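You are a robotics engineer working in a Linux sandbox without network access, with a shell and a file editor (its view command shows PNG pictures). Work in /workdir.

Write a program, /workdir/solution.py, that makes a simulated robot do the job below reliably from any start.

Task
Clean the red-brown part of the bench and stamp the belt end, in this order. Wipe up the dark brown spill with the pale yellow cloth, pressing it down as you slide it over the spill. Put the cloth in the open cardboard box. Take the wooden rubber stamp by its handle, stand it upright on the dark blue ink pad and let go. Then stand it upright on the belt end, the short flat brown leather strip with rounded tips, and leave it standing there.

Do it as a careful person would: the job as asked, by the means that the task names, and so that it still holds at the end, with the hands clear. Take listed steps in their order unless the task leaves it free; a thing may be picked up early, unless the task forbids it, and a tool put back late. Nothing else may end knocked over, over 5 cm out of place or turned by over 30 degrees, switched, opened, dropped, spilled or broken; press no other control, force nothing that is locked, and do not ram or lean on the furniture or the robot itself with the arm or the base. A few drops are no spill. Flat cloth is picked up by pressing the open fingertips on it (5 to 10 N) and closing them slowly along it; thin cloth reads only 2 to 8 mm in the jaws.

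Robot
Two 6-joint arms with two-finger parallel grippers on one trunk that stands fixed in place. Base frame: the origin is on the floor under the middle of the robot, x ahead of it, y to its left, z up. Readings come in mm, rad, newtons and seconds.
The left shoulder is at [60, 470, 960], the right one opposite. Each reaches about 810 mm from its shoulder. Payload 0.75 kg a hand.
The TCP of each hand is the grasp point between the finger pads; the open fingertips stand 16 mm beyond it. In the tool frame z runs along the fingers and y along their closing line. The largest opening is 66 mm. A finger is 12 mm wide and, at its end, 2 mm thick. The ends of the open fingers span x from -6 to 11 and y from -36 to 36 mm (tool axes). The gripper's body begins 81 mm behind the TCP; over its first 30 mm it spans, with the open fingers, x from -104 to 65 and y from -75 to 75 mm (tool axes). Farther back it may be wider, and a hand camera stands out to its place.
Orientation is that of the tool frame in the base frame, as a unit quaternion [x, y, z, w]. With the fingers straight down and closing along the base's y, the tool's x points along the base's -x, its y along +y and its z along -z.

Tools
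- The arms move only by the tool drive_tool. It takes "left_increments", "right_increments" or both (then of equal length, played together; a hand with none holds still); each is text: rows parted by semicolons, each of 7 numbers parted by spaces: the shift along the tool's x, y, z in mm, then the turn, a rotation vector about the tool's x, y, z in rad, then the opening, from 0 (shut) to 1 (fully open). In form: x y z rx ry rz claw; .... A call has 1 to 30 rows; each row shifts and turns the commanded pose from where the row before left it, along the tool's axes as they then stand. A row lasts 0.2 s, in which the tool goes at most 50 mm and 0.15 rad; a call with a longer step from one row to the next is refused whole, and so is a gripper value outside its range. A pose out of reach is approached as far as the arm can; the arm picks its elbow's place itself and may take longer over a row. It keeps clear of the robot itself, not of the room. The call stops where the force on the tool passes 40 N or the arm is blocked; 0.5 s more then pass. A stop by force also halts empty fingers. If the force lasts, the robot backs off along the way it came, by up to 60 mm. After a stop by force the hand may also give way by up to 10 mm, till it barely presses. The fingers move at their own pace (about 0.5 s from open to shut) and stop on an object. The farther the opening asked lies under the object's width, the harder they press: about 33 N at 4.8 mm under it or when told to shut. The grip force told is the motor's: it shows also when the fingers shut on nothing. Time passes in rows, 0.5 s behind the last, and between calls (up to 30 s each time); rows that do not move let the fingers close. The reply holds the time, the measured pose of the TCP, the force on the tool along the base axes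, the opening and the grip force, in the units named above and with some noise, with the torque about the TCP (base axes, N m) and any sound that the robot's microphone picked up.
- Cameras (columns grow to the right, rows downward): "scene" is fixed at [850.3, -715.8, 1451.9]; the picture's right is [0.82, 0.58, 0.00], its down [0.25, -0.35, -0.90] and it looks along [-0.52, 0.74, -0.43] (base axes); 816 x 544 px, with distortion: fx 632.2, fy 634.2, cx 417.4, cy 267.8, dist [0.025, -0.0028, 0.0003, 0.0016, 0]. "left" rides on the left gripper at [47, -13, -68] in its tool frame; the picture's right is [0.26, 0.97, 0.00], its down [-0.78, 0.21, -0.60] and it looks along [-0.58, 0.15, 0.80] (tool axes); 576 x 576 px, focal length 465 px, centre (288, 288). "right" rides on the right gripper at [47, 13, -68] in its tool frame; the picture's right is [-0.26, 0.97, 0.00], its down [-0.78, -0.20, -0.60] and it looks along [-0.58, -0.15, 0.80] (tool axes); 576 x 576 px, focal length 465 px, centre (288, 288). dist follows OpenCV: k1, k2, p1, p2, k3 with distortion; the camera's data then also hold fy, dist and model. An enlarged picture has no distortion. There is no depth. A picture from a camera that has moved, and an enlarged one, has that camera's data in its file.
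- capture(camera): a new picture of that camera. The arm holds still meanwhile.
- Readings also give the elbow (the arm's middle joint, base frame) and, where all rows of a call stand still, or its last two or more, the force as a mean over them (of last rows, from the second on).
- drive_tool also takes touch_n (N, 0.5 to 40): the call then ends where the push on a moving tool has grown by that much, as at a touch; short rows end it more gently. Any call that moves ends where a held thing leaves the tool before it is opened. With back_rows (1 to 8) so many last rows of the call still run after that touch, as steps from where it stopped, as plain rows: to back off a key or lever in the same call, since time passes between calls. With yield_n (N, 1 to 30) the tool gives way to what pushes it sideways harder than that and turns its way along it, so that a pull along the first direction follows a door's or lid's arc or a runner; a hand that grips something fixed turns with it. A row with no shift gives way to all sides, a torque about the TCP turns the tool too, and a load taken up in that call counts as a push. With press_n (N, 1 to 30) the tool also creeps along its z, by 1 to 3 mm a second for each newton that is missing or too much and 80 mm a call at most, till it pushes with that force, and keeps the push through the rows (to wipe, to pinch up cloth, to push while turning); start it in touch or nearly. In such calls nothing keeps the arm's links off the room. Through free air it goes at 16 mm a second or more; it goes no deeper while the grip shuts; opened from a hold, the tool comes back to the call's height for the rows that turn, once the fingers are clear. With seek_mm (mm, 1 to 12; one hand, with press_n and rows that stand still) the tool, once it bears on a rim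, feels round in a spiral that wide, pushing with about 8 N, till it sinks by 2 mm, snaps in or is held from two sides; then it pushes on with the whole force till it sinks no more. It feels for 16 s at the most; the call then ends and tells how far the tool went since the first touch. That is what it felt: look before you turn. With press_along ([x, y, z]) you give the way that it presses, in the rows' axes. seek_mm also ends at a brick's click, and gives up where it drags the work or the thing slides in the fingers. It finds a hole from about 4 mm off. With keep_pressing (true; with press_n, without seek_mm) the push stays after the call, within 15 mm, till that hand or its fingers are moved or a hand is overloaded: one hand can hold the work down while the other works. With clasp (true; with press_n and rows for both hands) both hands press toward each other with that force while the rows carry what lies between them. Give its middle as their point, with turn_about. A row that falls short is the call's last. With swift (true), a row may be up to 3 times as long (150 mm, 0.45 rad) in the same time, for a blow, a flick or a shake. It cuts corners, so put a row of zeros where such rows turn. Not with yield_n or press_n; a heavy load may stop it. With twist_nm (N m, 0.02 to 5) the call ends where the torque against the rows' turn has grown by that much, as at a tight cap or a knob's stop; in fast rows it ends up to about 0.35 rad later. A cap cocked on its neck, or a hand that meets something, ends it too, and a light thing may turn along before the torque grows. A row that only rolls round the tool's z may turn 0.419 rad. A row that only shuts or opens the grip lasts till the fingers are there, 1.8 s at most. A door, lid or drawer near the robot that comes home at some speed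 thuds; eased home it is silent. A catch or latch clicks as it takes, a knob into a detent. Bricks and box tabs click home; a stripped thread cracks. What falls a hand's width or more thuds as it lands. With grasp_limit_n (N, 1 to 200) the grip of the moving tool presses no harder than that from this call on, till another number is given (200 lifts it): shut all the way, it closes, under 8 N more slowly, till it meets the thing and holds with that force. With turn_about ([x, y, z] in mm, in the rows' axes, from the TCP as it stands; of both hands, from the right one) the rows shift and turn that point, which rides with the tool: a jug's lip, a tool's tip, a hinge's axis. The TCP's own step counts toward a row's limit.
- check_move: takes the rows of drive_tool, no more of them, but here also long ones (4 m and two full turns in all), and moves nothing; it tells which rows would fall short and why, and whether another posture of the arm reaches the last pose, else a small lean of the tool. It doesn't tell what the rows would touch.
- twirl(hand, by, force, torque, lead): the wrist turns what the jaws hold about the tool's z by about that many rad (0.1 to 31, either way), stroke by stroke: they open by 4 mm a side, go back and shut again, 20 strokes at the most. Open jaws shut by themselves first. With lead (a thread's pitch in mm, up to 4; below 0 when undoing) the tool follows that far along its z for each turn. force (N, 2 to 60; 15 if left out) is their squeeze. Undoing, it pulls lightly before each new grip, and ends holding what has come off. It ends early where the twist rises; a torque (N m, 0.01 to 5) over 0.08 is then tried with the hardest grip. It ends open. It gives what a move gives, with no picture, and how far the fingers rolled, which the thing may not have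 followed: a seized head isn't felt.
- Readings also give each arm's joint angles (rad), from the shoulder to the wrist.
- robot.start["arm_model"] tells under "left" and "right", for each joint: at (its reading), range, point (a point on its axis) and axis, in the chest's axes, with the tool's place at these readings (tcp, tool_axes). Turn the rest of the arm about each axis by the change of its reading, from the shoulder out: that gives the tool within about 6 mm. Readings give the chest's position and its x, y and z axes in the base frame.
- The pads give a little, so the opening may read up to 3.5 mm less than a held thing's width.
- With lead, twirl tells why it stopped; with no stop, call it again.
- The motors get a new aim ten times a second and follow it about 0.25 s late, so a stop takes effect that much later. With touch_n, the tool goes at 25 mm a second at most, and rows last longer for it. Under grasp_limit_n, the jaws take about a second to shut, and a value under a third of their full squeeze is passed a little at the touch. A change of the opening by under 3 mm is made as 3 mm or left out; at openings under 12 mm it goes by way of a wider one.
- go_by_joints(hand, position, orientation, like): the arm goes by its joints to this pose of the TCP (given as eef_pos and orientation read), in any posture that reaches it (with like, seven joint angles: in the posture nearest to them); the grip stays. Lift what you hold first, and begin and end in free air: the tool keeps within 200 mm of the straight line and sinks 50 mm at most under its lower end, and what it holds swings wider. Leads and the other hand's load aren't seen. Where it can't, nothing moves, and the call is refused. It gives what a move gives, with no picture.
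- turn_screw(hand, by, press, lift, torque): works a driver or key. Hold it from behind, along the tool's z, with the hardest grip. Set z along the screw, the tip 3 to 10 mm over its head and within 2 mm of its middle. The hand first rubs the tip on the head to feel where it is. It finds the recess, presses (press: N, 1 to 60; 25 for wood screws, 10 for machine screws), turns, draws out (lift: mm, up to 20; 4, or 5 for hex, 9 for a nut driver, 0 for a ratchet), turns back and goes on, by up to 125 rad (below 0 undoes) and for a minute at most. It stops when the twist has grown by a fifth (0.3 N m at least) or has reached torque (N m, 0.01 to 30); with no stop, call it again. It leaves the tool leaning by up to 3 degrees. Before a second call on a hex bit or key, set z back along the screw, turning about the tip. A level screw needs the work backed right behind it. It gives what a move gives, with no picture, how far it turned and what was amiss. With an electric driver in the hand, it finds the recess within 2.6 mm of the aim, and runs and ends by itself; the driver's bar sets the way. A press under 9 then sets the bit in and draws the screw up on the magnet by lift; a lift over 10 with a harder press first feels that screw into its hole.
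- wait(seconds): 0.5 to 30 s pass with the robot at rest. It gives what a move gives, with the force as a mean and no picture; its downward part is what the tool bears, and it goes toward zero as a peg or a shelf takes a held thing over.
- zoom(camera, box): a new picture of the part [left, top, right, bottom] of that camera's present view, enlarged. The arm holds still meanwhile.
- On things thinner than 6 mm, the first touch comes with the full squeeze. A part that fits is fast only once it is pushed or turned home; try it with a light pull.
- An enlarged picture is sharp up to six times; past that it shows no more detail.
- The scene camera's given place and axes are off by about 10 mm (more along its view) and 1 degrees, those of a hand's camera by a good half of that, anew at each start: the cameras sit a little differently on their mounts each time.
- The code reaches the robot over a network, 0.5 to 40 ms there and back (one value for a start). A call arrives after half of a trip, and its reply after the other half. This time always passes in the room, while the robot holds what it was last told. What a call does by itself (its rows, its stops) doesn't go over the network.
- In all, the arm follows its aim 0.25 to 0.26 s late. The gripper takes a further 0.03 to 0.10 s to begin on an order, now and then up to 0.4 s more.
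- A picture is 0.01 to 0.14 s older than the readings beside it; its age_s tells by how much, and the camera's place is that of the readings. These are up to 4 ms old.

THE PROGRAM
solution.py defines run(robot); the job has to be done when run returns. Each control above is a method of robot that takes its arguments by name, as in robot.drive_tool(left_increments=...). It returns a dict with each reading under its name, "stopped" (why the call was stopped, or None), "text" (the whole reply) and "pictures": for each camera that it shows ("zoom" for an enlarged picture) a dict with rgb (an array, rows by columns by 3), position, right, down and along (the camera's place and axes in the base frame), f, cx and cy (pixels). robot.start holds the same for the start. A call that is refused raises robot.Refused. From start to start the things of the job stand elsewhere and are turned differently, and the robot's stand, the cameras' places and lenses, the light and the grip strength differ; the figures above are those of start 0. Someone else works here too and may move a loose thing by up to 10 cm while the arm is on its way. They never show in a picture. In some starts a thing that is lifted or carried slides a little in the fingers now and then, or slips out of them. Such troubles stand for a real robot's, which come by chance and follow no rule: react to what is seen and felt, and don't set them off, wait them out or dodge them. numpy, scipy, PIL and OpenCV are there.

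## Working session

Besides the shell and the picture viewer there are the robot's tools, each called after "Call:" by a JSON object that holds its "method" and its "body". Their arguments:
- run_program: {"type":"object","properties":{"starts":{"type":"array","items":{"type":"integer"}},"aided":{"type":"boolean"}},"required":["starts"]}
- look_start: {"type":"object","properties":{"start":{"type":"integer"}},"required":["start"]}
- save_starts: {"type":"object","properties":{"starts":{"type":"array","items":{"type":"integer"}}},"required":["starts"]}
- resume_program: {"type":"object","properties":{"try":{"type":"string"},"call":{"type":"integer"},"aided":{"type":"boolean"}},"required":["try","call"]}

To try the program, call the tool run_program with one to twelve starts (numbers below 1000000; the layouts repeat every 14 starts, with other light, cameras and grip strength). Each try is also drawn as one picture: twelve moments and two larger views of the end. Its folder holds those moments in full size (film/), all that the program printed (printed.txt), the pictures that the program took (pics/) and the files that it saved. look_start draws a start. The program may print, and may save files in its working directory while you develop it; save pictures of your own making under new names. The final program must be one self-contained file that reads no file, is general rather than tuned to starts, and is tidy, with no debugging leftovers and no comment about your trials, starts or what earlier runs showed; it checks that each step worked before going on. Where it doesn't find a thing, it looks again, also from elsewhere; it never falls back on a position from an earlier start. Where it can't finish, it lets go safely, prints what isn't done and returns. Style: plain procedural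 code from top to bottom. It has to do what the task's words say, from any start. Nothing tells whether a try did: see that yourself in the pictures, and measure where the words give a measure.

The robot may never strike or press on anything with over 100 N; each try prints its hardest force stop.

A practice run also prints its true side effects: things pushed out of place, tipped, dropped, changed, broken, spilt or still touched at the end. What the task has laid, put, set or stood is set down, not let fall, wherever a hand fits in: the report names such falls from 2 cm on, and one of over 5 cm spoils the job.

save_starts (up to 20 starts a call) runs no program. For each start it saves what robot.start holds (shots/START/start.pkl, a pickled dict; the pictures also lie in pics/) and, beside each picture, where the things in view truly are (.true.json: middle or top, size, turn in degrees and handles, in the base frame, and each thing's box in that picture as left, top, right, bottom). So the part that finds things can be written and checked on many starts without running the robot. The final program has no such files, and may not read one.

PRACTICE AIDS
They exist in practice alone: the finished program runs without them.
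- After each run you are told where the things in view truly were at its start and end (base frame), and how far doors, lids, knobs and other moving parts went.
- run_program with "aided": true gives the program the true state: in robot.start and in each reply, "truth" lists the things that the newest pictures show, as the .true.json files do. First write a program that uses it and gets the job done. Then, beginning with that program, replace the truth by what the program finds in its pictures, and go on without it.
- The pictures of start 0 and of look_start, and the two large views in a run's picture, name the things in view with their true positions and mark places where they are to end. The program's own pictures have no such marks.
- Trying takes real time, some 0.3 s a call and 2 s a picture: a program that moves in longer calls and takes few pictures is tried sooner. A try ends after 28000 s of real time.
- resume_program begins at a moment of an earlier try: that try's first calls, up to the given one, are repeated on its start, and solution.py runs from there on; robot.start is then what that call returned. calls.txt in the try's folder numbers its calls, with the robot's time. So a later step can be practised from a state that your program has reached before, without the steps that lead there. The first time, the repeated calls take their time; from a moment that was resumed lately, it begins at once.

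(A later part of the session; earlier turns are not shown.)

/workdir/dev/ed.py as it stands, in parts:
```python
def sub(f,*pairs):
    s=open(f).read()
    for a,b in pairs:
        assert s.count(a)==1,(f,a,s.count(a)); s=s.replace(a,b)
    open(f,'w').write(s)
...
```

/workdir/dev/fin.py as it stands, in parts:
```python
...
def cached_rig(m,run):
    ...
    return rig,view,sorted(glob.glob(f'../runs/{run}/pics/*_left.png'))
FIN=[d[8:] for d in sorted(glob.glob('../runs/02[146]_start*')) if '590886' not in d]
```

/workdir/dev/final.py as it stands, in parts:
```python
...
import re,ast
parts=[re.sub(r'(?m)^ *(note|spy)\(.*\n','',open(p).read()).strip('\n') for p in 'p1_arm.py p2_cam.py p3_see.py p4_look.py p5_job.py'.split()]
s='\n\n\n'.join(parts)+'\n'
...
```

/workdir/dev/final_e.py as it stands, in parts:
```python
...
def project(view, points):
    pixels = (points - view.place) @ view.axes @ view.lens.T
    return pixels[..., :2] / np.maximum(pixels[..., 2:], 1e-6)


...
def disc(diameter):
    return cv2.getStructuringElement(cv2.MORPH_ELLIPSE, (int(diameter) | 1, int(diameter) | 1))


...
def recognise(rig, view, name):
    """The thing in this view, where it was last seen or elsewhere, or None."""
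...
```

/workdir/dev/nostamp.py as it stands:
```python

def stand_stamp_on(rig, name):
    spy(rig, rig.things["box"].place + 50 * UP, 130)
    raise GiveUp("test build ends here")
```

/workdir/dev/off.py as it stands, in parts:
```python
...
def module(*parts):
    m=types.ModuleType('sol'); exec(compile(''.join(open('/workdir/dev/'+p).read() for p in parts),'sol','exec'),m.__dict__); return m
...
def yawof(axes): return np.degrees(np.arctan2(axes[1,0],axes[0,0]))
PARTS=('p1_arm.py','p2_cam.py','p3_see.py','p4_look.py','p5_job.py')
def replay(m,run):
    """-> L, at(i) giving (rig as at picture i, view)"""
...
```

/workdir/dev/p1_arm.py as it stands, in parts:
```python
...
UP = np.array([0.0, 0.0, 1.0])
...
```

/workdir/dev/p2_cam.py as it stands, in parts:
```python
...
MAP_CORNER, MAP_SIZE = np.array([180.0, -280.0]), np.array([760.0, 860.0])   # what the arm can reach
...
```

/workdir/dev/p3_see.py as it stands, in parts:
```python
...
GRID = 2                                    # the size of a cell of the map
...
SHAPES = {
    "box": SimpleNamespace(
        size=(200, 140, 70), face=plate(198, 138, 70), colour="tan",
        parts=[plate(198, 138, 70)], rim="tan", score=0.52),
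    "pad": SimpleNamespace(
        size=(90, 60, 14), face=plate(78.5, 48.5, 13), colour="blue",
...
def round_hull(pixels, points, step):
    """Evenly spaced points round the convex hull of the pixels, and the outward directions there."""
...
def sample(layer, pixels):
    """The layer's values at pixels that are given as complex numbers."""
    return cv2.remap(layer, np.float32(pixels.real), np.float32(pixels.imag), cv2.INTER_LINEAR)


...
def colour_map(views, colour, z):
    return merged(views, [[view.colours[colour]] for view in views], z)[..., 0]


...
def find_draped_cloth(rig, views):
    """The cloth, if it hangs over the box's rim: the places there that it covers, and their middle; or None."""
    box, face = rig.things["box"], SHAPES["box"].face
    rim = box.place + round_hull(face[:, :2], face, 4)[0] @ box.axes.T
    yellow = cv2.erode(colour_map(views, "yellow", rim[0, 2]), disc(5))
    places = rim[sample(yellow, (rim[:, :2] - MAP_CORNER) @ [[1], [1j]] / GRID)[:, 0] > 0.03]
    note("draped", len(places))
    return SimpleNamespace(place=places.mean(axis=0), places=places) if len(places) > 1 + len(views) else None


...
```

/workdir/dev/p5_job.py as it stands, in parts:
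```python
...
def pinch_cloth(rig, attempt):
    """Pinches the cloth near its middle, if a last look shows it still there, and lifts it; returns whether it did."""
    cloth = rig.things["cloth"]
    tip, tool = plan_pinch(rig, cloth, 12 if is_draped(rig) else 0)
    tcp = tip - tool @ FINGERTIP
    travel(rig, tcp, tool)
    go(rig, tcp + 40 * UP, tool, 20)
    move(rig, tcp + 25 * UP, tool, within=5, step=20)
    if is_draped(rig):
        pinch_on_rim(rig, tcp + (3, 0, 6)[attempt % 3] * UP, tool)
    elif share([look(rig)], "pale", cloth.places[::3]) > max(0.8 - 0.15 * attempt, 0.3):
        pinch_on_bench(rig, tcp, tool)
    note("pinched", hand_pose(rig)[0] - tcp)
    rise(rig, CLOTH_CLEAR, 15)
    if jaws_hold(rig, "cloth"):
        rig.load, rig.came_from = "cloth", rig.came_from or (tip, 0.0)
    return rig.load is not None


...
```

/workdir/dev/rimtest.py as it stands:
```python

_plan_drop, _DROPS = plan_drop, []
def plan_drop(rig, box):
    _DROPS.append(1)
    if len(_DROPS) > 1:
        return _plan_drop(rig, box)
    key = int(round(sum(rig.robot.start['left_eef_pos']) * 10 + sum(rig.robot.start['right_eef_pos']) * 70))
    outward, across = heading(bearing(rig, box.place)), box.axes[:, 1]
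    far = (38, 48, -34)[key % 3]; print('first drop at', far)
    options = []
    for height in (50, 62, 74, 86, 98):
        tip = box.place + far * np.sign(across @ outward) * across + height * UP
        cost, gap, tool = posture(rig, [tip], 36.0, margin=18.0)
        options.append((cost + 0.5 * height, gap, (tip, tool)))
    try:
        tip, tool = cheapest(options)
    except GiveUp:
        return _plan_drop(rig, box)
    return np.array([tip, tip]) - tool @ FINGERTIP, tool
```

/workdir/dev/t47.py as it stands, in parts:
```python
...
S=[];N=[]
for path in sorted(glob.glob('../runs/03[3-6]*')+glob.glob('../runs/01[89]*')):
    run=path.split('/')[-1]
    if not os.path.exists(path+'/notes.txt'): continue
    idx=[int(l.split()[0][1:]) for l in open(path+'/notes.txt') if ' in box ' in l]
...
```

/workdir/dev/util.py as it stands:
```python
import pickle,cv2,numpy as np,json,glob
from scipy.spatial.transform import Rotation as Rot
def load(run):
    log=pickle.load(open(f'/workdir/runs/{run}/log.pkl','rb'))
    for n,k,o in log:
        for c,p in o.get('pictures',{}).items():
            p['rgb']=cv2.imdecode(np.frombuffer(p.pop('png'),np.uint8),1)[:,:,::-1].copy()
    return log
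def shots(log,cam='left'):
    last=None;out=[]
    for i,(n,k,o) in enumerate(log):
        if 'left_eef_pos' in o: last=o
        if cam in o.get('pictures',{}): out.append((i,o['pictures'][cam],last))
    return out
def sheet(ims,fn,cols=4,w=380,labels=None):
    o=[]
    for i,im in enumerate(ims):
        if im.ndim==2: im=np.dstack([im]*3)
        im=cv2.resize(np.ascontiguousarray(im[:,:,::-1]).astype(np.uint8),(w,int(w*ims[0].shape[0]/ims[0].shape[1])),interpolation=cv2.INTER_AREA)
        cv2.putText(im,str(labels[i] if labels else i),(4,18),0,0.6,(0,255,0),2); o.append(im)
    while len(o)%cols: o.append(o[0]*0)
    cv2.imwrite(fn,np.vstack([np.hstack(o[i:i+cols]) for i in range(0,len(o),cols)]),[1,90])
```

```bash
cd /workdir/dev && cat > t48.py <<'E'
from fin import *
m=module(*PARTS); m.note=lambda *a:None
run='037_start933450'
rig,view,P=cached_rig(m,run)
v=view(f'../runs/{run}/pics/081_left.png')
box=rig.things['box']=m.recognise(rig,v,'box'); print(box.place,yawof(box.axes),box.score)
d=m.find_draped_cloth(rig,[v]); print(d and len(d.places), d and d.places)
im=v.rgb.copy()
for q in m.project(v,d.places): cv2.circle(im,(int(q[0]),int(q[1])),2,(0,255,0),-1)
y=np.uint8(255*np.dstack([v.colours['yellow']]*3))
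sheet([im,y],'a.jpg',2,760,['rgb','yellow'])
E
timeout 500 python t48.py
```

```text
[529.62 -46.47 885.18] 5.870359871070082 0.806174046563403
3 [[ 480.29 -120.9   955.18]
 [ 484.27 -120.49  955.18]
 [ 504.17 -118.45  955.18]]
```

View /workdir/dev/a.jpg

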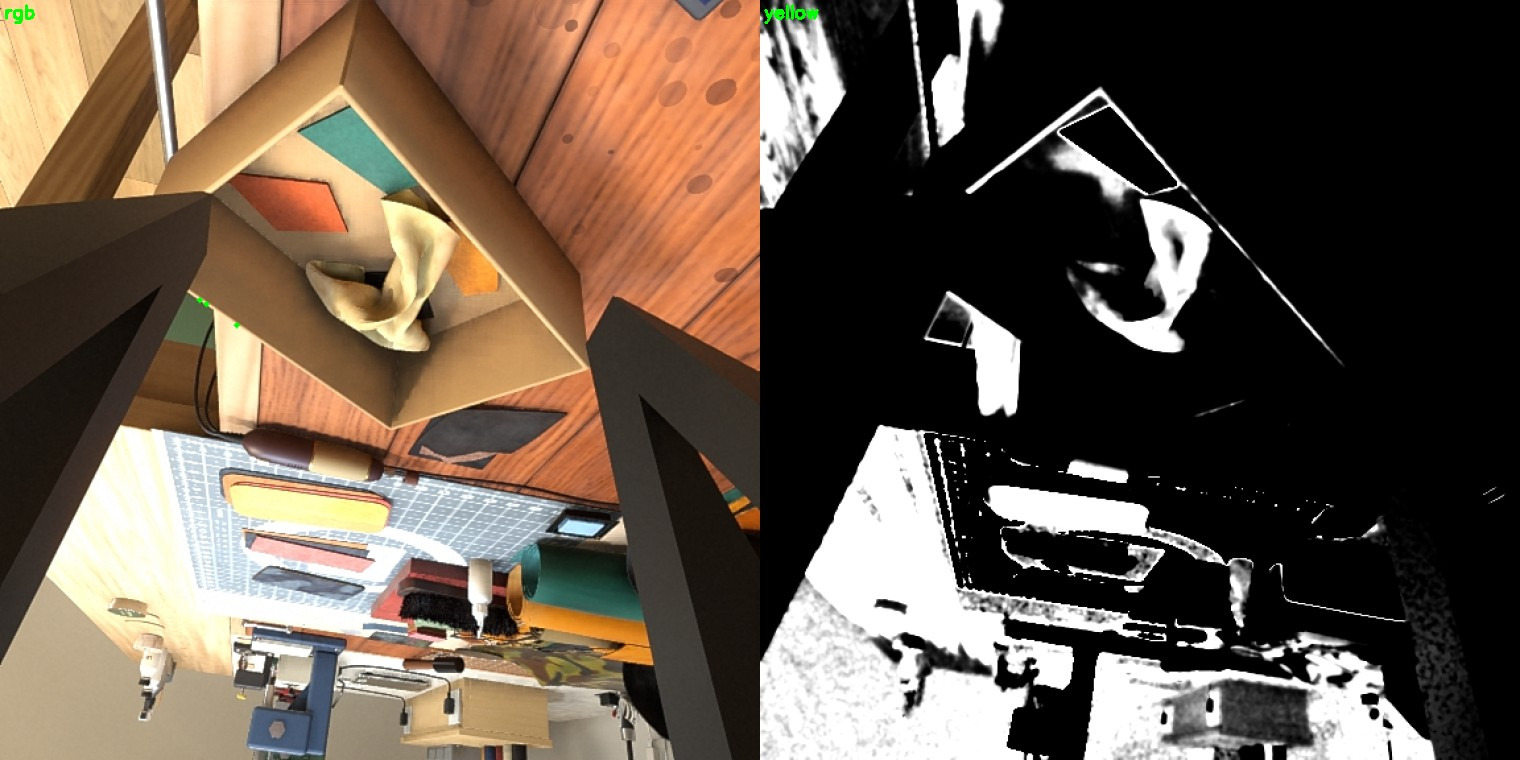

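```bash
cd /workdir/dev && cat t40.py; ls cache | tr '\n' ' '; for d in ../runs/031*; do s=${d##*start}; [ -d ../shots/$s ] || echo missing $s; done
```

```text
import sys,glob,cv2,numpy as np
from util import sheet
ims=[];lab=[]
for d in sorted(glob.glob(f'../runs/{sys.argv[2]}_start*')):
    P=sorted(glob.glob(d+'/pics/*.png')); k=[i for i,p in enumerate(P) if 'scene' in p and not p.split('/')[-1].startswith('000')]
    if not k: continue
    nxt=[p for p in P[k[0]:] if 'left' in p]
    if not nxt: continue
    ims.append(np.ascontiguousarray(cv2.imread(nxt[0])[:400,90:490,::-1])); lab.append(d.split('start')[1])
sheet(ims,sys.argv[1],6,260,lab)
021_start276726.pkl 021_start356573.pkl 021_start372712.pkl 021_start441179.pkl 021_start51010.pkl 021_start559547.pkl 021_start59869.pkl 021_start622912.pkl 021_start710965.pkl 021_start813378.pkl 021_start813751.pkl 021_start988330.pkl 024_start177459.pkl 024_start207830.pkl 024_start256891.pkl 024_start429958.pkl 024_start547604.pkl 024_start550878.pkl 024_start565545.pkl 024_start573.pkl 024_start733603.pkl 024_start799342.pkl 024_start907683.pkl 026_start278815.pkl 026_start281052.pkl 026_start31675.pkl 026_start443530.pkl 026_start509083.pkl 026_start542080.pkl 026_start631851.pkl 026_start654184.pkl 026_start691366.pkl 026_start740051.pkl 026_start782878.pkl 026_start840825.pkl 037_start933450.pkl 15.pkl 16.pkl 17.pkl 18.pkl 19.pkl 20.pkl 21.pkl 22.pkl 23.pkl 24.pkl 25.pkl 26.pkl 27.pkl 28.pkl things.pkl missing 110652
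missing 132065
missing 261799
missing 331973
missing 360262
missing 462403
missing 521704
missing 66862
missing 779213
```

Call:
{"method": "save_starts", "body": {"starts": [110652,132065,261799,331973,360262,462403,521704,66862,779213]}}

```text
shots/110652: start.pkl, pics/000_scene.true.json, pics/000_right.true.json, pics/000_left.true.json
shots/132065: start.pkl, pics/000_scene.true.json, pics/000_right.true.json, pics/000_left.true.json
shots/261799: start.pkl, pics/000_scene.true.json, pics/000_right.true.json, pics/000_left.true.json
shots/331973: start.pkl, pics/000_scene.true.json, pics/000_right.true.json, pics/000_left.true.json
shots/360262: start.pkl, pics/000_scene.true.json, pics/000_right.true.json, pics/000_left.true.json
shots/462403: start.pkl, pics/000_scene.true.json, pics/000_right.true.json, pics/000_left.true.json
shots/521704: start.pkl, pics/000_scene.true.json, pics/000_right.true.json, pics/000_left.true.json
shots/66862: start.pkl, pics/000_scene.true.json, pics/000_right.true.json, pics/000_left.true.json
shots/779213: start.pkl, pics/000_scene.true.json, pics/000_right.true.json, pics/000_left.true.json
```

```bash
cd /workdir/dev && cat > t49.py <<'E'
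# dataset of post-drop views: yellow and pale at rim level, in the box's frame
from fin import *
m=module(*PARTS); m.note=lambda *a:None
D=[]
def add(tag,rig,v):
    box=m.recognise(rig,v,'box') or rig.things['box']
    D.append(dict(tag=tag,box=box,rgb=cv2.imencode('.jpg',v.rgb)[1],y=np.float16(m.colour_map([v],'yellow',box.place[2]+70)),cam=(v.place,v.axes,v.lens)))
which=sys.argv[1]
if which=='log':
  for path in sorted(glob.glob('../runs/03[3-6]*')+glob.glob('../runs/01[5-9]*')):
    run=path.split('/')[-1]
    if not os.path.exists(path+'/notes.txt'): continue
    idx=[int(l.split()[0][1:]) for l in open(path+'/notes.txt') if ' in box ' in l]
    if not idx: continue
    L,at=replay(m,run)
    for i in idx:
        try: add(f'{run[:3]}_{run[9:]}:{i}',*at(i))
        except Exception as e: print(run,i,e)
else:
  for d in sorted(glob.glob('../runs/02[146]_start*')+glob.glob('../runs/03[17]_start*')):
    run=d.split('/')[-1]
    P=sorted(glob.glob(d+'/pics/*.png')); k=[i for i,p in enumerate(P) if 'scene' in p and not p.split('/')[-1].startswith('000')]
    nxt=[p for p in P[k[0]:] if 'left' in p] if k else []
    if not nxt: continue
    try:
        rig,view,_=cached_rig(m,run); add(f'{run[:3]}_{run[9:]}',rig,view(nxt[0]))
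    except Exception as e: print(run,repr(e))
pickle.dump(D,open(f'cache/drape_{which}.pkl','wb')); print(which,len(D))
E
sleep 20; (timeout 550 python t49.py log &) ; timeout 550 python t49.py tidy
```

```text
log 108
tidy 59
```

```bash
cd /workdir/dev && cat > t50.py <<'E'
from off import *
m=module(*PARTS)
D=[d for w in ('log','tidy') for d in pickle.load(open(f'cache/drape_{w}.pkl','rb'))]
face=m.SHAPES['box'].face
pts,out,_=m.round_hull(face[:,:2],face,4)
def count(d,offs,th):
    box=d['box']; y=np.float32(d['y']); vals=[]
    for o in offs:
        p=box.place+(pts+o*np.c_[out.real,out.imag,0*out.real])@box.axes.T
        vals.append(m.sample(y,(p[:,:2]-m.MAP_CORNER)@[[1],[1j]]/m.GRID)[:,0])
    return int((np.min(vals,axis=0)>th).sum())
def old(d):
    y=cv2.erode(np.float32(d['y']),m.disc(5)); p=d['box'].place+pts@d['box'].axes.T
    return int((m.sample(y,(p[:,:2]-m.MAP_CORNER)@[[1],[1j]]/m.GRID)[:,0]>0.03).sum())
V=[((-8,-4,0,4),0.03),((-8,-4,0,4),0.2),((-8,0,6),0.1),((-10,-5,0,5),0.1),((-6,0,6),0.1),((-7,0,7),0.3)]
print(V); S=[];N=[]
for d in D:
    c=[old(d)]+[count(d,*v) for v in V]
    if any(c): print(d['tag'].ljust(18),c); S.append(cv2.imdecode(d['rgb'],1)[:400,60:520]); N.append(d['tag']+' '+str(c[4]))
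print(len(D)); sheet([np.ascontiguousarray(s) for s in S],'a.jpg',6,270,N)
E
python t50.py
```

```text
[((-8, -4, 0, 4), 0.03), ((-8, -4, 0, 4), 0.2), ((-8, 0, 6), 0.1), ((-10, -5, 0, 5), 0.1), ((-6, 0, 6), 0.1), ((-7, 0, 7), 0.3)]
015_47:67          [0, 2, 2, 3, 2, 3, 2]
015_54:66          [0, 1, 0, 0, 0, 0, 0]
015_69:65          [0, 1, 0, 0, 0, 0, 0]
015_83:77          [0, 3, 2, 2, 2, 2, 1]
015_97:65          [0, 1, 0, 0, 0, 0, 0]
016_3004:67        [0, 0, 0, 1, 1, 1, 0]
016_5011:65        [0, 3, 1, 2, 2, 2, 1]
016_999331:67      [0, 2, 1, 2, 1, 2, 1]
017_2:96           [0, 1, 0, 1, 1, 1, 0]
017_5:62           [7, 13, 7, 8, 7, 8, 4]
017_6:62           [26, 27, 24, 22, 25, 22, 13]
018_2:62           [29, 30, 24, 23, 22, 23, 22]
018_2:138          [0, 1, 1, 1, 1, 1, 1]
018_5:62           [1, 0, 0, 0, 0, 0, 0]
018_6:104          [25, 26, 23, 14, 20, 14, 3]
018_6:156          [15, 18, 13, 8, 14, 8, 1]
018_9:62           [15, 17, 14, 14, 14, 15, 12]
019_1:62           [13, 15, 13, 13, 13, 14, 14]
019_2:62           [18, 20, 16, 16, 17, 17, 15]
019_2:117          [0, 1, 0, 0, 0, 0, 0]
019_5:62           [2, 1, 0, 1, 0, 1, 0]
019_6:62           [28, 31, 27, 27, 29, 27, 24]
033_691366:68      [0, 1, 0, 0, 0, 0, 0]
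033_740051:69      [0, 1, 0, 0, 0, 0, 0]
033_748715:69      [0, 1, 0, 0, 0, 0, 0]
034_132065:72      [0, 2, 1, 1, 1, 1, 1]
034_740051:98      [0, 2, 0, 0, 0, 0, 0]
034_740051:127     [0, 2, 0, 0, 0, 0, 0]
034_748715:69      [0, 1, 0, 0, 0, 0, 0]
035_132065:72      [0, 2, 1, 2, 1, 2, 1]
035_66862:68       [0, 1, 0, 0, 0, 0, 0]
035_740051:69      [0, 1, 0, 0, 0, 0, 0]
036_110652:70      [8, 9, 6, 7, 6, 8, 7]
036_132065:70      [6, 13, 5, 6, 4, 9, 5]
036_132065:138     [0, 4, 1, 10, 3, 8, 1]
036_194798:68      [14, 15, 14, 14, 14, 14, 13]
036_261799:66      [0, 1, 0, 0, 0, 0, 0]
036_521704:71      [0, 1, 0, 5, 0, 2, 0]
036_691366:67      [11, 14, 11, 12, 12, 12, 8]
036_748715:68      [5, 4, 3, 4, 3, 4, 3]
021_372712         [0, 1, 0, 0, 0, 0, 0]
024_565545         [3, 3, 3, 2, 3, 2, 1]
024_573            [0, 1, 0, 0, 0, 0, 0]
024_733603         [0, 1, 1, 1, 1, 1, 1]
024_799342         [0, 1, 0, 0, 0, 0, 0]
026_281052         [33, 30, 22, 23, 22, 28, 16]
026_840825         [0, 2, 1, 2, 2, 2, 0]
031_132065         [0, 1, 0, 1, 1, 1, 0]
031_439590         [11, 14, 13, 13, 13, 13, 12]
031_521704         [0, 1, 0, 1, 1, 1, 0]
037_156767         [0, 1, 0, 0, 0, 0, 0]
037_438247         [0, 1, 0, 0, 0, 0, 0]
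037_568362         [0, 2, 0, 0, 0, 0, 0]
037_933450         [3, 0, 0, 0, 0, 0, 0]
167
```

View /workdir/dev/a.jpg

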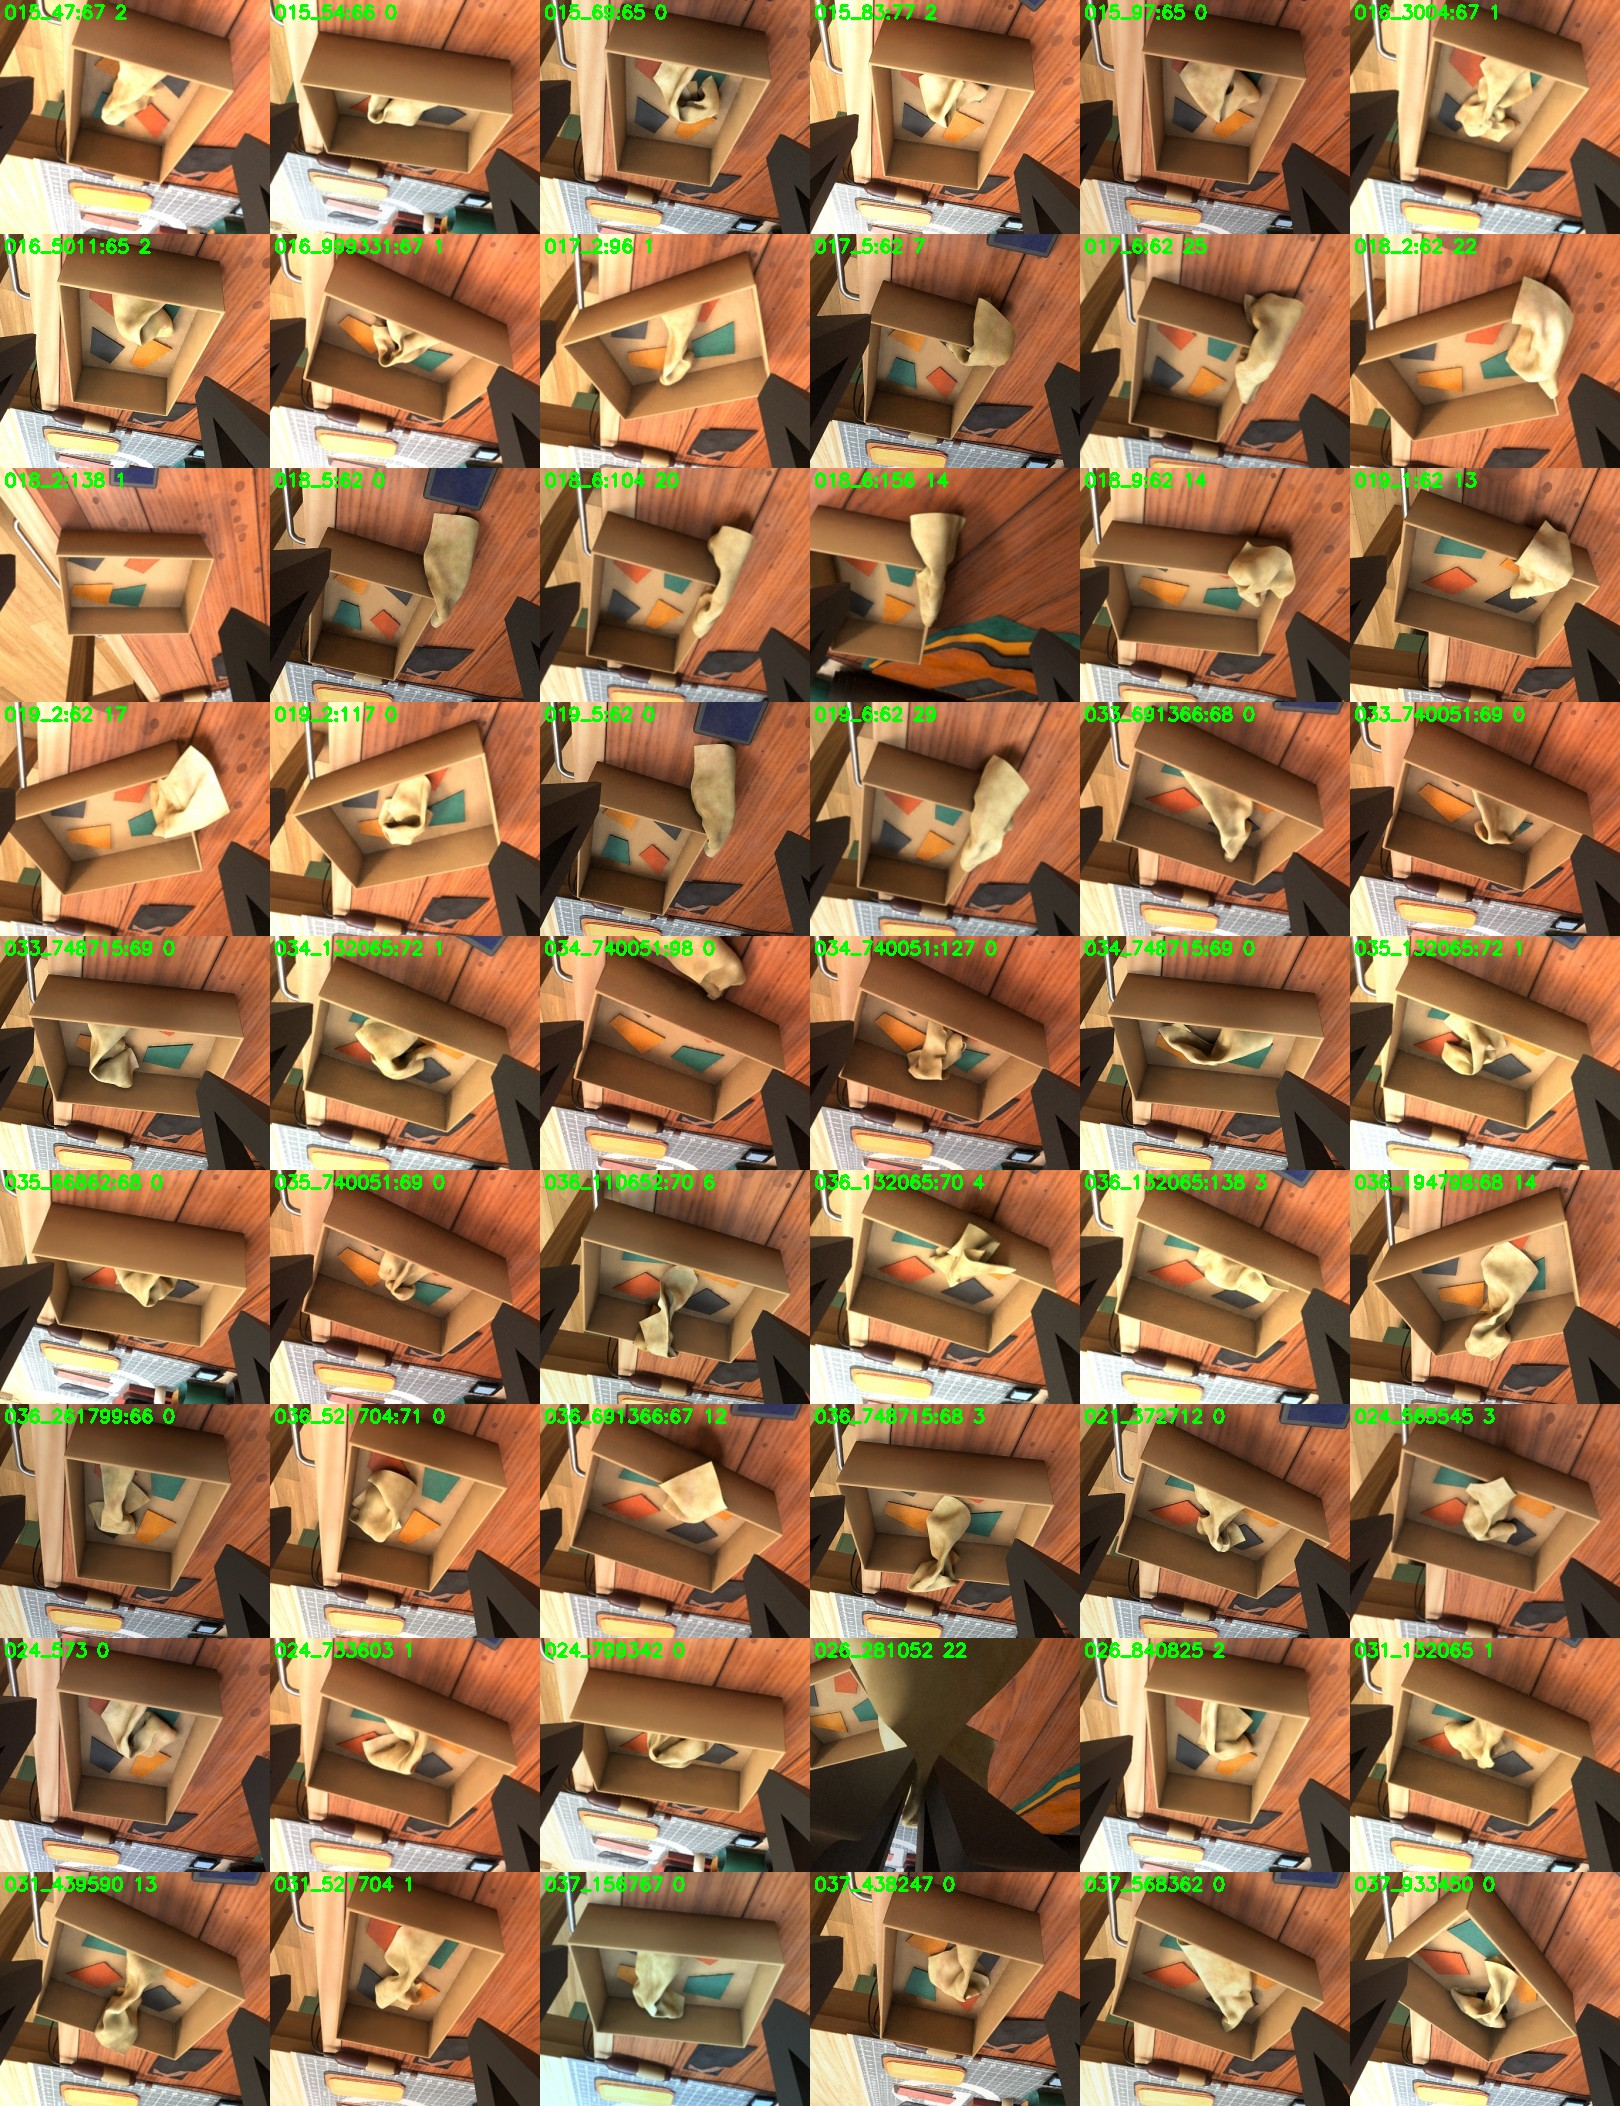

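```bash
cd /workdir/dev && cat > e15.py <<'E'
from ed import *
sub('p3_see.py',
('''    rim = box.place + round_hull(face[:, :2], face, 4)[0] @ box.axes.T
    yellow = cv2.erode(colour_map(views, "yellow", rim[0, 2]), disc(5))
    places = rim[sample(yellow, (rim[:, :2] - MAP_CORNER) @ [[1], [1j]] / GRID)[:, 0] > 0.03]
''','''    rim, outward, _ = round_hull(face[:, :2], face, 4)
    rim, outward = box.place + rim @ box.axes.T, outward[:, None] * (box.axes[:2, 0] @ [1, 1j])
    cells = (rim[:, :2] - MAP_CORNER) @ [[1], [1j]] / GRID
    yellow = colour_map(views, "yellow", rim[0, 2])
    across, inside = sample(cv2.erode(yellow, disc(5)), cells), sample(yellow, cells - 7 * outward / GRID)
    places = rim[np.minimum(across, inside)[:, 0] > 0.03]
'''))
sub('p5_job.py',('tcp + (3, 0, 6)[attempt % 3] * UP','tcp + max(9 - 2 * attempt, 1) * UP'))
E
python e15.py; cat > t51.py <<'E'
from off import *
m=module(*PARTS); n=[]; m.note=lambda t,*a:n.append(a[0])
D=[d for w in ('log','tidy') for d in pickle.load(open(f'cache/drape_{w}.pkl','rb'))]
for d in D:
    m.colour_map=lambda *a:np.float32(d['y'])
    m.find_draped_cloth(types.SimpleNamespace(things={'box':d['box']}),[0])
    if n[-1]: print(d['tag'],n[-1],end=' | ')
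E
python t51.py; cat b.sh
cat p1_arm.py p2_cam.py p3_see.py p4_look.py p5_job.py nostamp.py rimtest.py logwrap.py > ../solution.py; python -c "import ast;ast.parse(open('../solution.py').read())"
```

```text
017_5:62 7 | 017_6:62 26 | 018_2:62 29 | 018_6:104 25 | 018_6:156 15 | 018_9:62 15 | 019_1:62 13 | 019_2:62 18 | 019_5:62 1 | 019_6:62 28 | 036_110652:70 8 | 036_132065:70 5 | 036_194798:68 14 | 036_691366:67 11 | 036_748715:68 3 | 024_565545 3 | 026_281052 30 | 031_439590 11 | cd /workdir/dev && ./build.sh p1_arm.py p2_cam.py p3_see.py p4_look.py p5_job.py logwrap.py
```

Call:
{"method": "run_program", "body": {"starts": [748715,110652,132065,194798,691366,933450,581309,598572,318251,577927,156767,61765]}}

```text
start 748715: the program ran to its end; ended at 175 s after 100 calls; force stops 0; side effects: none; picture: runs/040_start748715/film.png
truly, at the start (base frame, mm): polishing cloth middle [701.0, 259.0, 886.0], its own corners [[600.0, 256.0, 886.0], [702.0, 163.0, 886.0], [798.0, 261.0, 888.0], [697.0, 354.0, 886.0]], 100% lying open; offcut box middle [523.0, -23.0, 920.0], turned -125.0 degrees; rubber stamp middle [506.0, 342.0, 924.0], turned -166.0 degrees; ink pad middle [409.0, 283.0, 892.0], turned 142.0 degrees; belt end blank middle [325.0, 113.0, 887.0], turned -45.0 degrees; small leather offcut middle [523.0, 31.0, 890.0], turned -127.0 degrees
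truly, at the end (base frame, mm): polishing cloth middle [517.0, -51.0, 906.0], its own corners [[505.0, 25.0, 892.0], [513.0, -80.0, 892.0], [518.0, -111.0, 891.0], [521.0, -27.0, 890.0]], 28% lying open; offcut box middle [526.0, -26.0, 920.0], turned -125.0 degrees; rubber stamp middle [506.0, 342.0, 924.0], turned -166.0 degrees; ink pad middle [409.0, 283.0, 892.0], turned 142.0 degrees; belt end blank middle [325.0, 113.0, 887.0], turned -45.0 degrees
truly, parts that move: sanding drum turns from 0 (shut) to 360 (open) degrees: 0 at the start, 0 to 0 on the way, 0 at the end; rotary tool switch slides from 0 (shut) to 7 (open) mm: 0 at the start, 0 to 0 on the way, 0 at the end
first drop at 48
Stopped: test build ends here. Not done: stand the stamp on the ink pad; stand the stamp on the belt end.

start 110652: the program ran to its end; ended at 169 s after 102 calls; force stops 0; side effects: none; picture: runs/040_start110652/film.png
truly, at the start (base frame, mm): polishing cloth middle [701.0, 259.0, 886.0], its own corners [[600.0, 256.0, 886.0], [702.0, 163.0, 886.0], [798.0, 261.0, 888.0], [697.0, 354.0, 886.0]], 100% lying open; offcut box middle [484.0, -34.0, 920.0], turned 40.0 degrees; rubber stamp middle [605.0, 343.0, 924.0], turned -66.0 degrees; ink pad middle [417.0, 266.0, 892.0], turned 86.0 degrees; belt end blank middle [325.0, 113.0, 887.0], turned -45.0 degrees
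truly, at the end (base frame, mm): polishing cloth middle [478.0, 1.0, 903.0], its own corners [[408.0, -38.0, 891.0], [449.0, -10.0, 893.0], [559.0, 7.0, 891.0], [473.0, -26.0, 890.0]], 38% lying open; offcut box middle [486.0, -27.0, 920.0], turned 41.0 degrees; rubber stamp middle [605.0, 343.0, 924.0], turned -66.0 degrees; ink pad middle [417.0, 266.0, 892.0], turned 86.0 degrees; belt end blank middle [325.0, 113.0, 887.0], turned -45.0 degrees
truly, parts that move: rotary tool switch slides from 0 (shut) to 7 (open) mm: 0 at the start, 0 to 0 on the way, 0 at the end; sanding drum turns from 0 (shut) to 360 (open) degrees: 0 at the start, 0 to 0 on the way, 0 at the end
first drop at 38
Stopped: test build ends here. Not done: stand the stamp on the ink pad; stand the stamp on the belt end.

start 132065: the program ran to its end; ended at 132 s after 73 calls; force stops 0; side effects: none; picture: runs/040_start132065/film.png
truly, at the start (base frame, mm): polishing cloth middle [701.0, 259.0, 886.0], its own corners [[600.0, 256.0, 886.0], [702.0, 163.0, 886.0], [798.0, 261.0, 888.0], [697.0, 354.0, 886.0]], 100% lying open; offcut box middle [549.0, -21.0, 920.0], turned 38.0 degrees; rubber stamp middle [576.0, 297.0, 924.0], turned 156.0 degrees; ink pad middle [445.0, 124.0, 892.0], turned -56.0 degrees; belt end blank middle [325.0, 113.0, 887.0], turned -45.0 degrees
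truly, at the end (base frame, mm): polishing cloth middle [525.0, 7.0, 922.0], its own corners [[502.0, 35.0, 960.0], [561.0, 3.0, 892.0], [542.0, 33.0, 898.0], [496.0, 33.0, 964.0]], 28% lying open; offcut box middle [549.0, -21.0, 920.0], turned 38.0 degrees; rubber stamp middle [576.0, 297.0, 924.0], turned 156.0 degrees; ink pad middle [445.0, 124.0, 892.0], turned -56.0 degrees; belt end blank middle [325.0, 113.0, 887.0], turned -45.0 degrees
truly, parts that move: sanding drum turns from 0 (shut) to 360 (open) degrees: 0 at the start, 0 to 0 on the way, 0 at the end; rotary tool switch slides from 0 (shut) to 7 (open) mm: 0 at the start, 0 to 0 on the way, 0 at the end
first drop at -34
Stopped: test build ends here. Not done: stand the stamp on the ink pad; stand the stamp on the belt end.

start 194798: the program ran to its end; ended at 128 s after 70 calls; force stops 0; side effects: none; picture: runs/040_start194798/film.png
truly, at the start (base frame, mm): polishing cloth middle [701.0, 259.0, 886.0], its own corners [[600.0, 256.0, 886.0], [702.0, 163.0, 886.0], [798.0, 261.0, 888.0], [697.0, 354.0, 886.0]], 100% lying open; offcut box middle [489.0, -6.0, 920.0], turned -103.0 degrees; rubber stamp middle [503.0, 394.0, 924.0], turned -25.0 degrees; ink pad middle [373.0, 225.0, 892.0], turned -72.0 degrees; belt end blank middle [325.0, 113.0, 887.0], turned -45.0 degrees
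truly, at the end (base frame, mm): polishing cloth middle [512.0, -20.0, 909.0], its own corners [[450.0, 16.0, 891.0], [524.0, -48.0, 892.0], [543.0, -6.0, 890.0], [524.0, -1.0, 909.0]], 26% lying open; offcut box middle [489.0, -6.0, 920.0], turned -103.0 degrees; rubber stamp middle [503.0, 394.0, 924.0], turned -25.0 degrees; ink pad middle [373.0, 225.0, 892.0], turned -72.0 degrees; belt end blank middle [325.0, 113.0, 887.0], turned -45.0 degrees; small leather offcut middle [468.0, 43.0, 890.0], turned -104.0 degrees
truly, parts that move: sanding drum turns from 0 (shut) to 360 (open) degrees: 0 at the start, 0 to 0 on the way, 0 at the end; rotary tool switch slides from 0 (shut) to 7 (open) mm: 0 at the start, 0 to 0 on the way, 0 at the end
first drop at 38
Stopped: test build ends here. Not done: stand the stamp on the ink pad; stand the stamp on the belt end.

start 691366: the program ran to its end; ended at 148 s after 85 calls; force stops 0; side effects: none; picture: runs/040_start691366/film.png
truly, at the start (base frame, mm): polishing cloth middle [701.0, 259.0, 886.0], its own corners [[600.0, 256.0, 886.0], [702.0, 163.0, 886.0], [798.0, 261.0, 888.0], [697.0, 354.0, 886.0]], 100% lying open; offcut box middle [515.0, -28.0, 920.0], turned 33.0 degrees; rubber stamp middle [549.0, 356.0, 924.0], turned -73.0 degrees; ink pad middle [432.0, 125.0, 892.0], turned -35.0 degrees; belt end blank middle [325.0, 113.0, 887.0], turned -45.0 degrees
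truly, at the end (base frame, mm): polishing cloth middle [486.0, -16.0, 907.0], its own corners [[426.0, -6.0, 956.0], [492.0, -14.0, 892.0], [556.0, -33.0, 903.0], [484.0, 19.0, 909.0]], 33% lying open; offcut box middle [515.0, -28.0, 920.0], turned 33.0 degrees; rubber stamp middle [549.0, 356.0, 924.0], turned -73.0 degrees; ink pad middle [432.0, 125.0, 892.0], turned -35.0 degrees; belt end blank middle [325.0, 113.0, 887.0], turned -45.0 degrees
truly, parts that move: sanding drum turns from 0 (shut) to 360 (open) degrees: 0 at the start, 0 to 0 on the way, 0 at the end; rotary tool switch slides from 0 (shut) to 7 (open) mm: 0 at the start, 0 to 0 on the way, 0 at the end
first drop at -34
Stopped: test build ends here. Not done: stand the stamp on the ink pad; stand the stamp on the belt end.

start 933450: the program ran to its end; ended at 136 s after 69 calls; force stops 0; side effects: none; picture: runs/040_start933450/film.png
truly, at the start (base frame, mm): polishing cloth middle [736.0, 224.0, 886.0], its own corners [[636.0, 221.0, 886.0], [737.0, 128.0, 886.0], [833.0, 226.0, 888.0], [732.0, 319.0, 886.0]], 100% lying open; offcut box middle [536.0, -48.0, 920.0], turned 6.0 degrees; rubber stamp middle [542.0, 310.0, 924.0], turned 172.0 degrees; ink pad middle [452.0, 128.0, 892.0], turned 24.0 degrees; belt end blank middle [361.0, 78.0, 887.0], turned -45.0 degrees; small leather offcut middle [489.0, -21.0, 890.0], turned 23.0 degrees; small leather offcut middle [495.0, -83.0, 890.0], turned 4.0 degrees; small leather offcut middle [579.0, -13.0, 890.0], turned 2.0 degrees; small leather offcut middle [585.0, -74.0, 890.0], turned 7.0 degrees
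truly, at the end (base frame, mm): polishing cloth middle [541.0, -25.0, 903.0], its own corners [[482.0, 13.0, 898.0], [508.0, -39.0, 896.0], [594.0, -18.0, 892.0], [522.0, 5.0, 890.0]], 33% lying open; offcut box middle [536.0, -48.0, 920.0], turned 6.0 degrees; rubber stamp middle [542.0, 310.0, 924.0], turned 172.0 degrees; ink pad middle [452.0, 128.0, 892.0], turned 24.0 degrees; belt end blank middle [361.0, 78.0, 887.0], turned -45.0 degrees; small leather offcut middle [489.0, -22.0, 890.0], turned 22.0 degrees; small leather offcut middle [495.0, -83.0, 890.0], turned 4.0 degrees; small leather offcut middle [579.0, -13.0, 890.0], turned 2.0 degrees; small leather offcut middle [585.0, -74.0, 890.0], turned 7.0 degrees
truly, parts that move: sanding drum turns from 0 (shut) to 360 (open) degrees: 0 at the start, 0 to 0 on the way, 0 at the end; rotary tool switch slides from 0 (shut) to 7 (open) mm: 0 at the start, 0 to 0 on the way, 0 at the end
first drop at -34
Stopped: test build ends here. Not done: stand the stamp on the ink pad; stand the stamp on the belt end.

start 581309: the program ran to its end; ended at 207 s after 124 calls; force stops 0; side effects: none; picture: runs/040_start581309/film.png
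truly, at the start (base frame, mm): polishing cloth middle [701.0, 259.0, 886.0], its own corners [[600.0, 256.0, 886.0], [702.0, 163.0, 886.0], [798.0, 261.0, 888.0], [697.0, 354.0, 886.0]], 100% lying open; offcut box middle [466.0, -12.0, 920.0], turned 35.0 degrees; rubber stamp middle [576.0, 348.0, 924.0], turned 41.0 degrees; ink pad middle [392.0, 206.0, 892.0], turned -70.0 degrees; belt end blank middle [325.0, 113.0, 887.0], turned -45.0 degrees
truly, at the end (base frame, mm): polishing cloth middle [490.0, -16.0, 904.0], its own corners [[499.0, 23.0, 890.0], [450.0, -10.0, 901.0], [463.0, -82.0, 908.0], [510.0, 14.0, 892.0]], 32% lying open; offcut box middle [462.0, -4.0, 920.0], turned 33.0 degrees; rubber stamp middle [576.0, 348.0, 924.0], turned 41.0 degrees; ink pad middle [392.0, 206.0, 892.0], turned -70.0 degrees; belt end blank middle [325.0, 113.0, 887.0], turned -45.0 degrees; small leather offcut middle [484.0, 46.0, 890.0], turned 29.0 degrees
truly, parts that move: sanding drum turns from 0 (shut) to 360 (open) degrees: 0 at the start, 0 to 0 on the way, 0 at the end; rotary tool switch slides from 0 (shut) to 7 (open) mm: 0 at the start, 0 to 0 on the way, 0 at the end
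first drop at -34
Stopped: test build ends here. Not done: stand the stamp on the ink pad; stand the stamp on the belt end.

start 598572: the program ran to its end; ended at 222 s after 120 calls; force stops 0; side effects: none; picture: runs/040_start598572/film.png
truly, at the start (base frame, mm): polishing cloth middle [701.0, 259.0, 886.0], its own corners [[600.0, 256.0, 886.0], [702.0, 163.0, 886.0], [798.0, 261.0, 888.0], [697.0, 354.0, 886.0]], 100% lying open; offcut box middle [489.0, -6.0, 920.0], turned -103.0 degrees; rubber stamp middle [503.0, 394.0, 924.0], turned -25.0 degrees; ink pad middle [373.0, 225.0, 892.0], turned -72.0 degrees; belt end blank middle [325.0, 113.0, 887.0], turned -45.0 degrees; small leather offcut middle [468.0, 43.0, 890.0], turned -104.0 degrees
truly, at the end (base frame, mm): polishing cloth middle [462.0, -4.0, 901.0], its own corners [[451.0, -18.0, 892.0], [486.0, 13.0, 890.0], [488.0, -31.0, 893.0], [485.0, 41.0, 897.0]], 35% lying open; offcut box middle [483.0, -18.0, 920.0], turned -93.0 degrees; rubber stamp middle [503.0, 394.0, 924.0], turned -25.0 degrees; ink pad middle [373.0, 225.0, 892.0], turned -72.0 degrees; belt end blank middle [325.0, 113.0, 887.0], turned -45.0 degrees; small leather offcut middle [455.0, 26.0, 890.0], turned -94.0 degrees
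truly, parts that move: rotary tool switch slides from 0 (shut) to 7 (open) mm: 0 at the start, 0 to 0 on the way, 0 at the end; sanding drum turns from 0 (shut) to 360 (open) degrees: 0 at the start, 0 to 0 on the way, 0 at the end
first drop at 48
Stopped: test build ends here. Not done: stand the stamp on the ink pad; stand the stamp on the belt end.

start 318251: the program ran to its end; ended at 137 s after 72 calls; force stops 1, the hardest at 40 N; side effects: none; picture: runs/040_start318251/film.png
truly, at the start (base frame, mm): polishing cloth middle [701.0, 259.0, 886.0], its own corners [[600.0, 256.0, 886.0], [702.0, 163.0, 886.0], [798.0, 261.0, 888.0], [697.0, 354.0, 886.0]], 100% lying open; offcut box middle [549.0, -21.0, 920.0], turned 38.0 degrees; rubber stamp middle [576.0, 297.0, 924.0], turned 156.0 degrees; ink pad middle [445.0, 124.0, 892.0], turned -56.0 degrees; belt end blank middle [325.0, 113.0, 887.0], turned -45.0 degrees; small leather offcut middle [495.0, -23.0, 890.0], turned 54.0 degrees
truly, at the end (base frame, mm): polishing cloth middle [549.0, 14.0, 903.0], its own corners [[507.0, -9.0, 892.0], [570.0, 32.0, 892.0], [546.0, 38.0, 900.0], [503.0, 27.0, 890.0]], 26% lying open; offcut box middle [549.0, -21.0, 920.0], turned 38.0 degrees; rubber stamp middle [576.0, 297.0, 924.0], turned 156.0 degrees; ink pad middle [445.0, 124.0, 892.0], turned -56.0 degrees; belt end blank middle [325.0, 113.0, 887.0], turned -45.0 degrees
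truly, parts that move: sanding drum turns from 0 (shut) to 360 (open) degrees: 0 at the start, 0 to 0 on the way, 0 at the end; rotary tool switch slides from 0 (shut) to 7 (open) mm: 0 at the start, 0 to 0 on the way, 0 at the end
#27 STOPPED stopped in row 1 (left hand): the force on the tool passed its limit at 40 N (the readings are from after the  [-28.3, 4.5, -5.6]
first drop at 38
Stopped: test build ends here. Not done: stand the stamp on the ink pad; stand the stamp on the belt end.

start 577927: the program ran to its end; ended at 188 s after 102 calls; force stops 0; side effects: none; picture: runs/040_start577927/film.png
truly, at the start (base frame, mm): polishing cloth middle [701.0, 259.0, 886.0], its own corners [[600.0, 256.0, 886.0], [702.0, 163.0, 886.0], [798.0, 261.0, 888.0], [697.0, 354.0, 886.0]], 100% lying open; offcut box middle [510.0, -6.0, 920.0], turned -109.0 degrees; rubber stamp middle [564.0, 316.0, 924.0], turned -73.0 degrees; ink pad middle [394.0, 258.0, 892.0], turned -69.0 degrees; belt end blank middle [325.0, 113.0, 887.0], turned -45.0 degrees; small leather offcut middle [465.0, -39.0, 890.0], turned -108.0 degrees; small leather offcut middle [524.0, -60.0, 890.0], turned -114.0 degrees
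truly, at the end (base frame, mm): polishing cloth middle [539.0, -3.0, 900.0], its own corners [[472.0, -39.0, 892.0], [495.0, -13.0, 890.0], [531.0, -15.0, 901.0], [527.0, 30.0, 891.0]], 38% lying open; offcut box middle [510.0, -6.0, 920.0], turned -110.0 degrees; rubber stamp middle [564.0, 316.0, 924.0], turned -73.0 degrees; ink pad middle [394.0, 258.0, 892.0], turned -69.0 degrees; belt end blank middle [325.0, 113.0, 887.0], turned -45.0 degrees; small leather offcut middle [495.0, 46.0, 890.0], turned -111.0 degrees
truly, parts that move: sanding drum turns from 0 (shut) to 360 (open) degrees: 0 at the start, 0 to 0 on the way, 0 at the end; rotary tool switch slides from 0 (shut) to 7 (open) mm: 0 at the start, 0 to 0 on the way, 0 at the end
first drop at -34
Stopped: test build ends here. Not done: stand the stamp on the ink pad; stand the stamp on the belt end.

start 156767: the program ran to its end; ended at 281 s after 153 calls; force stops 0; side effects: none; picture: runs/040_start156767/film.png
truly, at the start (base frame, mm): polishing cloth middle [701.0, 259.0, 886.0], its own corners [[600.0, 256.0, 886.0], [702.0, 163.0, 886.0], [798.0, 261.0, 888.0], [697.0, 354.0, 886.0]], 100% lying open; offcut box middle [523.0, -23.0, 920.0], turned -125.0 degrees; rubber stamp middle [506.0, 342.0, 924.0], turned -166.0 degrees; ink pad middle [409.0, 283.0, 892.0], turned 142.0 degrees; belt end blank middle [325.0, 113.0, 887.0], turned -45.0 degrees; small leather offcut middle [523.0, 31.0, 890.0], turned -127.0 degrees; small leather offcut middle [471.0, -43.0, 890.0], turned -124.0 degrees
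truly, at the end (base frame, mm): polishing cloth middle [499.0, -51.0, 911.0], its own corners [[482.0, -55.0, 892.0], [498.0, -49.0, 895.0], [546.0, -98.0, 891.0], [489.0, -15.0, 890.0]], 21% lying open; offcut box middle [523.0, -23.0, 920.0], turned -125.0 degrees; rubber stamp middle [506.0, 342.0, 924.0], turned -166.0 degrees; ink pad middle [409.0, 283.0, 892.0], turned 142.0 degrees; belt end blank middle [325.0, 113.0, 887.0], turned -45.0 degrees
truly, parts that move: rotary tool switch slides from 0 (shut) to 7 (open) mm: 0 at the start, 0 to 0 on the way, 0 at the end; sanding drum turns from 0 (shut) to 360 (open) degrees: 0 at the start, 0 to 0 on the way, 0 at the end
first drop at -34
Stopped: test build ends here. Not done: stand the stamp on the ink pad; stand the stamp on the belt end.

start 61765: the program ran to its end; ended at 146 s after 81 calls; force stops 0; side effects: none; picture: runs/040_start61765/film.png
truly, at the start (base frame, mm): polishing cloth middle [701.0, 259.0, 886.0], its own corners [[600.0, 256.0, 886.0], [702.0, 163.0, 886.0], [798.0, 261.0, 888.0], [697.0, 354.0, 886.0]], 100% lying open; offcut box middle [555.0, -33.0, 920.0], turned -146.0 degrees; rubber stamp middle [538.0, 332.0, 924.0], turned 43.0 degrees; ink pad middle [422.0, 286.0, 892.0], turned 89.0 degrees; belt end blank middle [325.0, 113.0, 887.0], turned -45.0 degrees
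truly, at the end (base frame, mm): polishing cloth middle [584.0, -8.0, 906.0], its own corners [[526.0, -10.0, 890.0], [568.0, -43.0, 893.0], [599.0, -2.0, 897.0], [577.0, 32.0, 892.0]], 28% lying open; offcut box middle [555.0, -33.0, 920.0], turned -146.0 degrees; rubber stamp middle [538.0, 332.0, 924.0], turned 43.0 degrees; ink pad middle [422.0, 286.0, 892.0], turned 89.0 degrees; belt end blank middle [325.0, 113.0, 887.0], turned -45.0 degrees
truly, parts that move: sanding drum turns from 0 (shut) to 360 (open) degrees: 0 at the start, 0 to 0 on the way, 0 at the end; rotary tool switch slides from 0 (shut) to 7 (open) mm: 0 at the start, 0 to 0 on the way, 0 at the end
first drop at 48
Stopped: test build ends here. Not done: stand the stamp on the ink pad; stand the stamp on the belt end.
```

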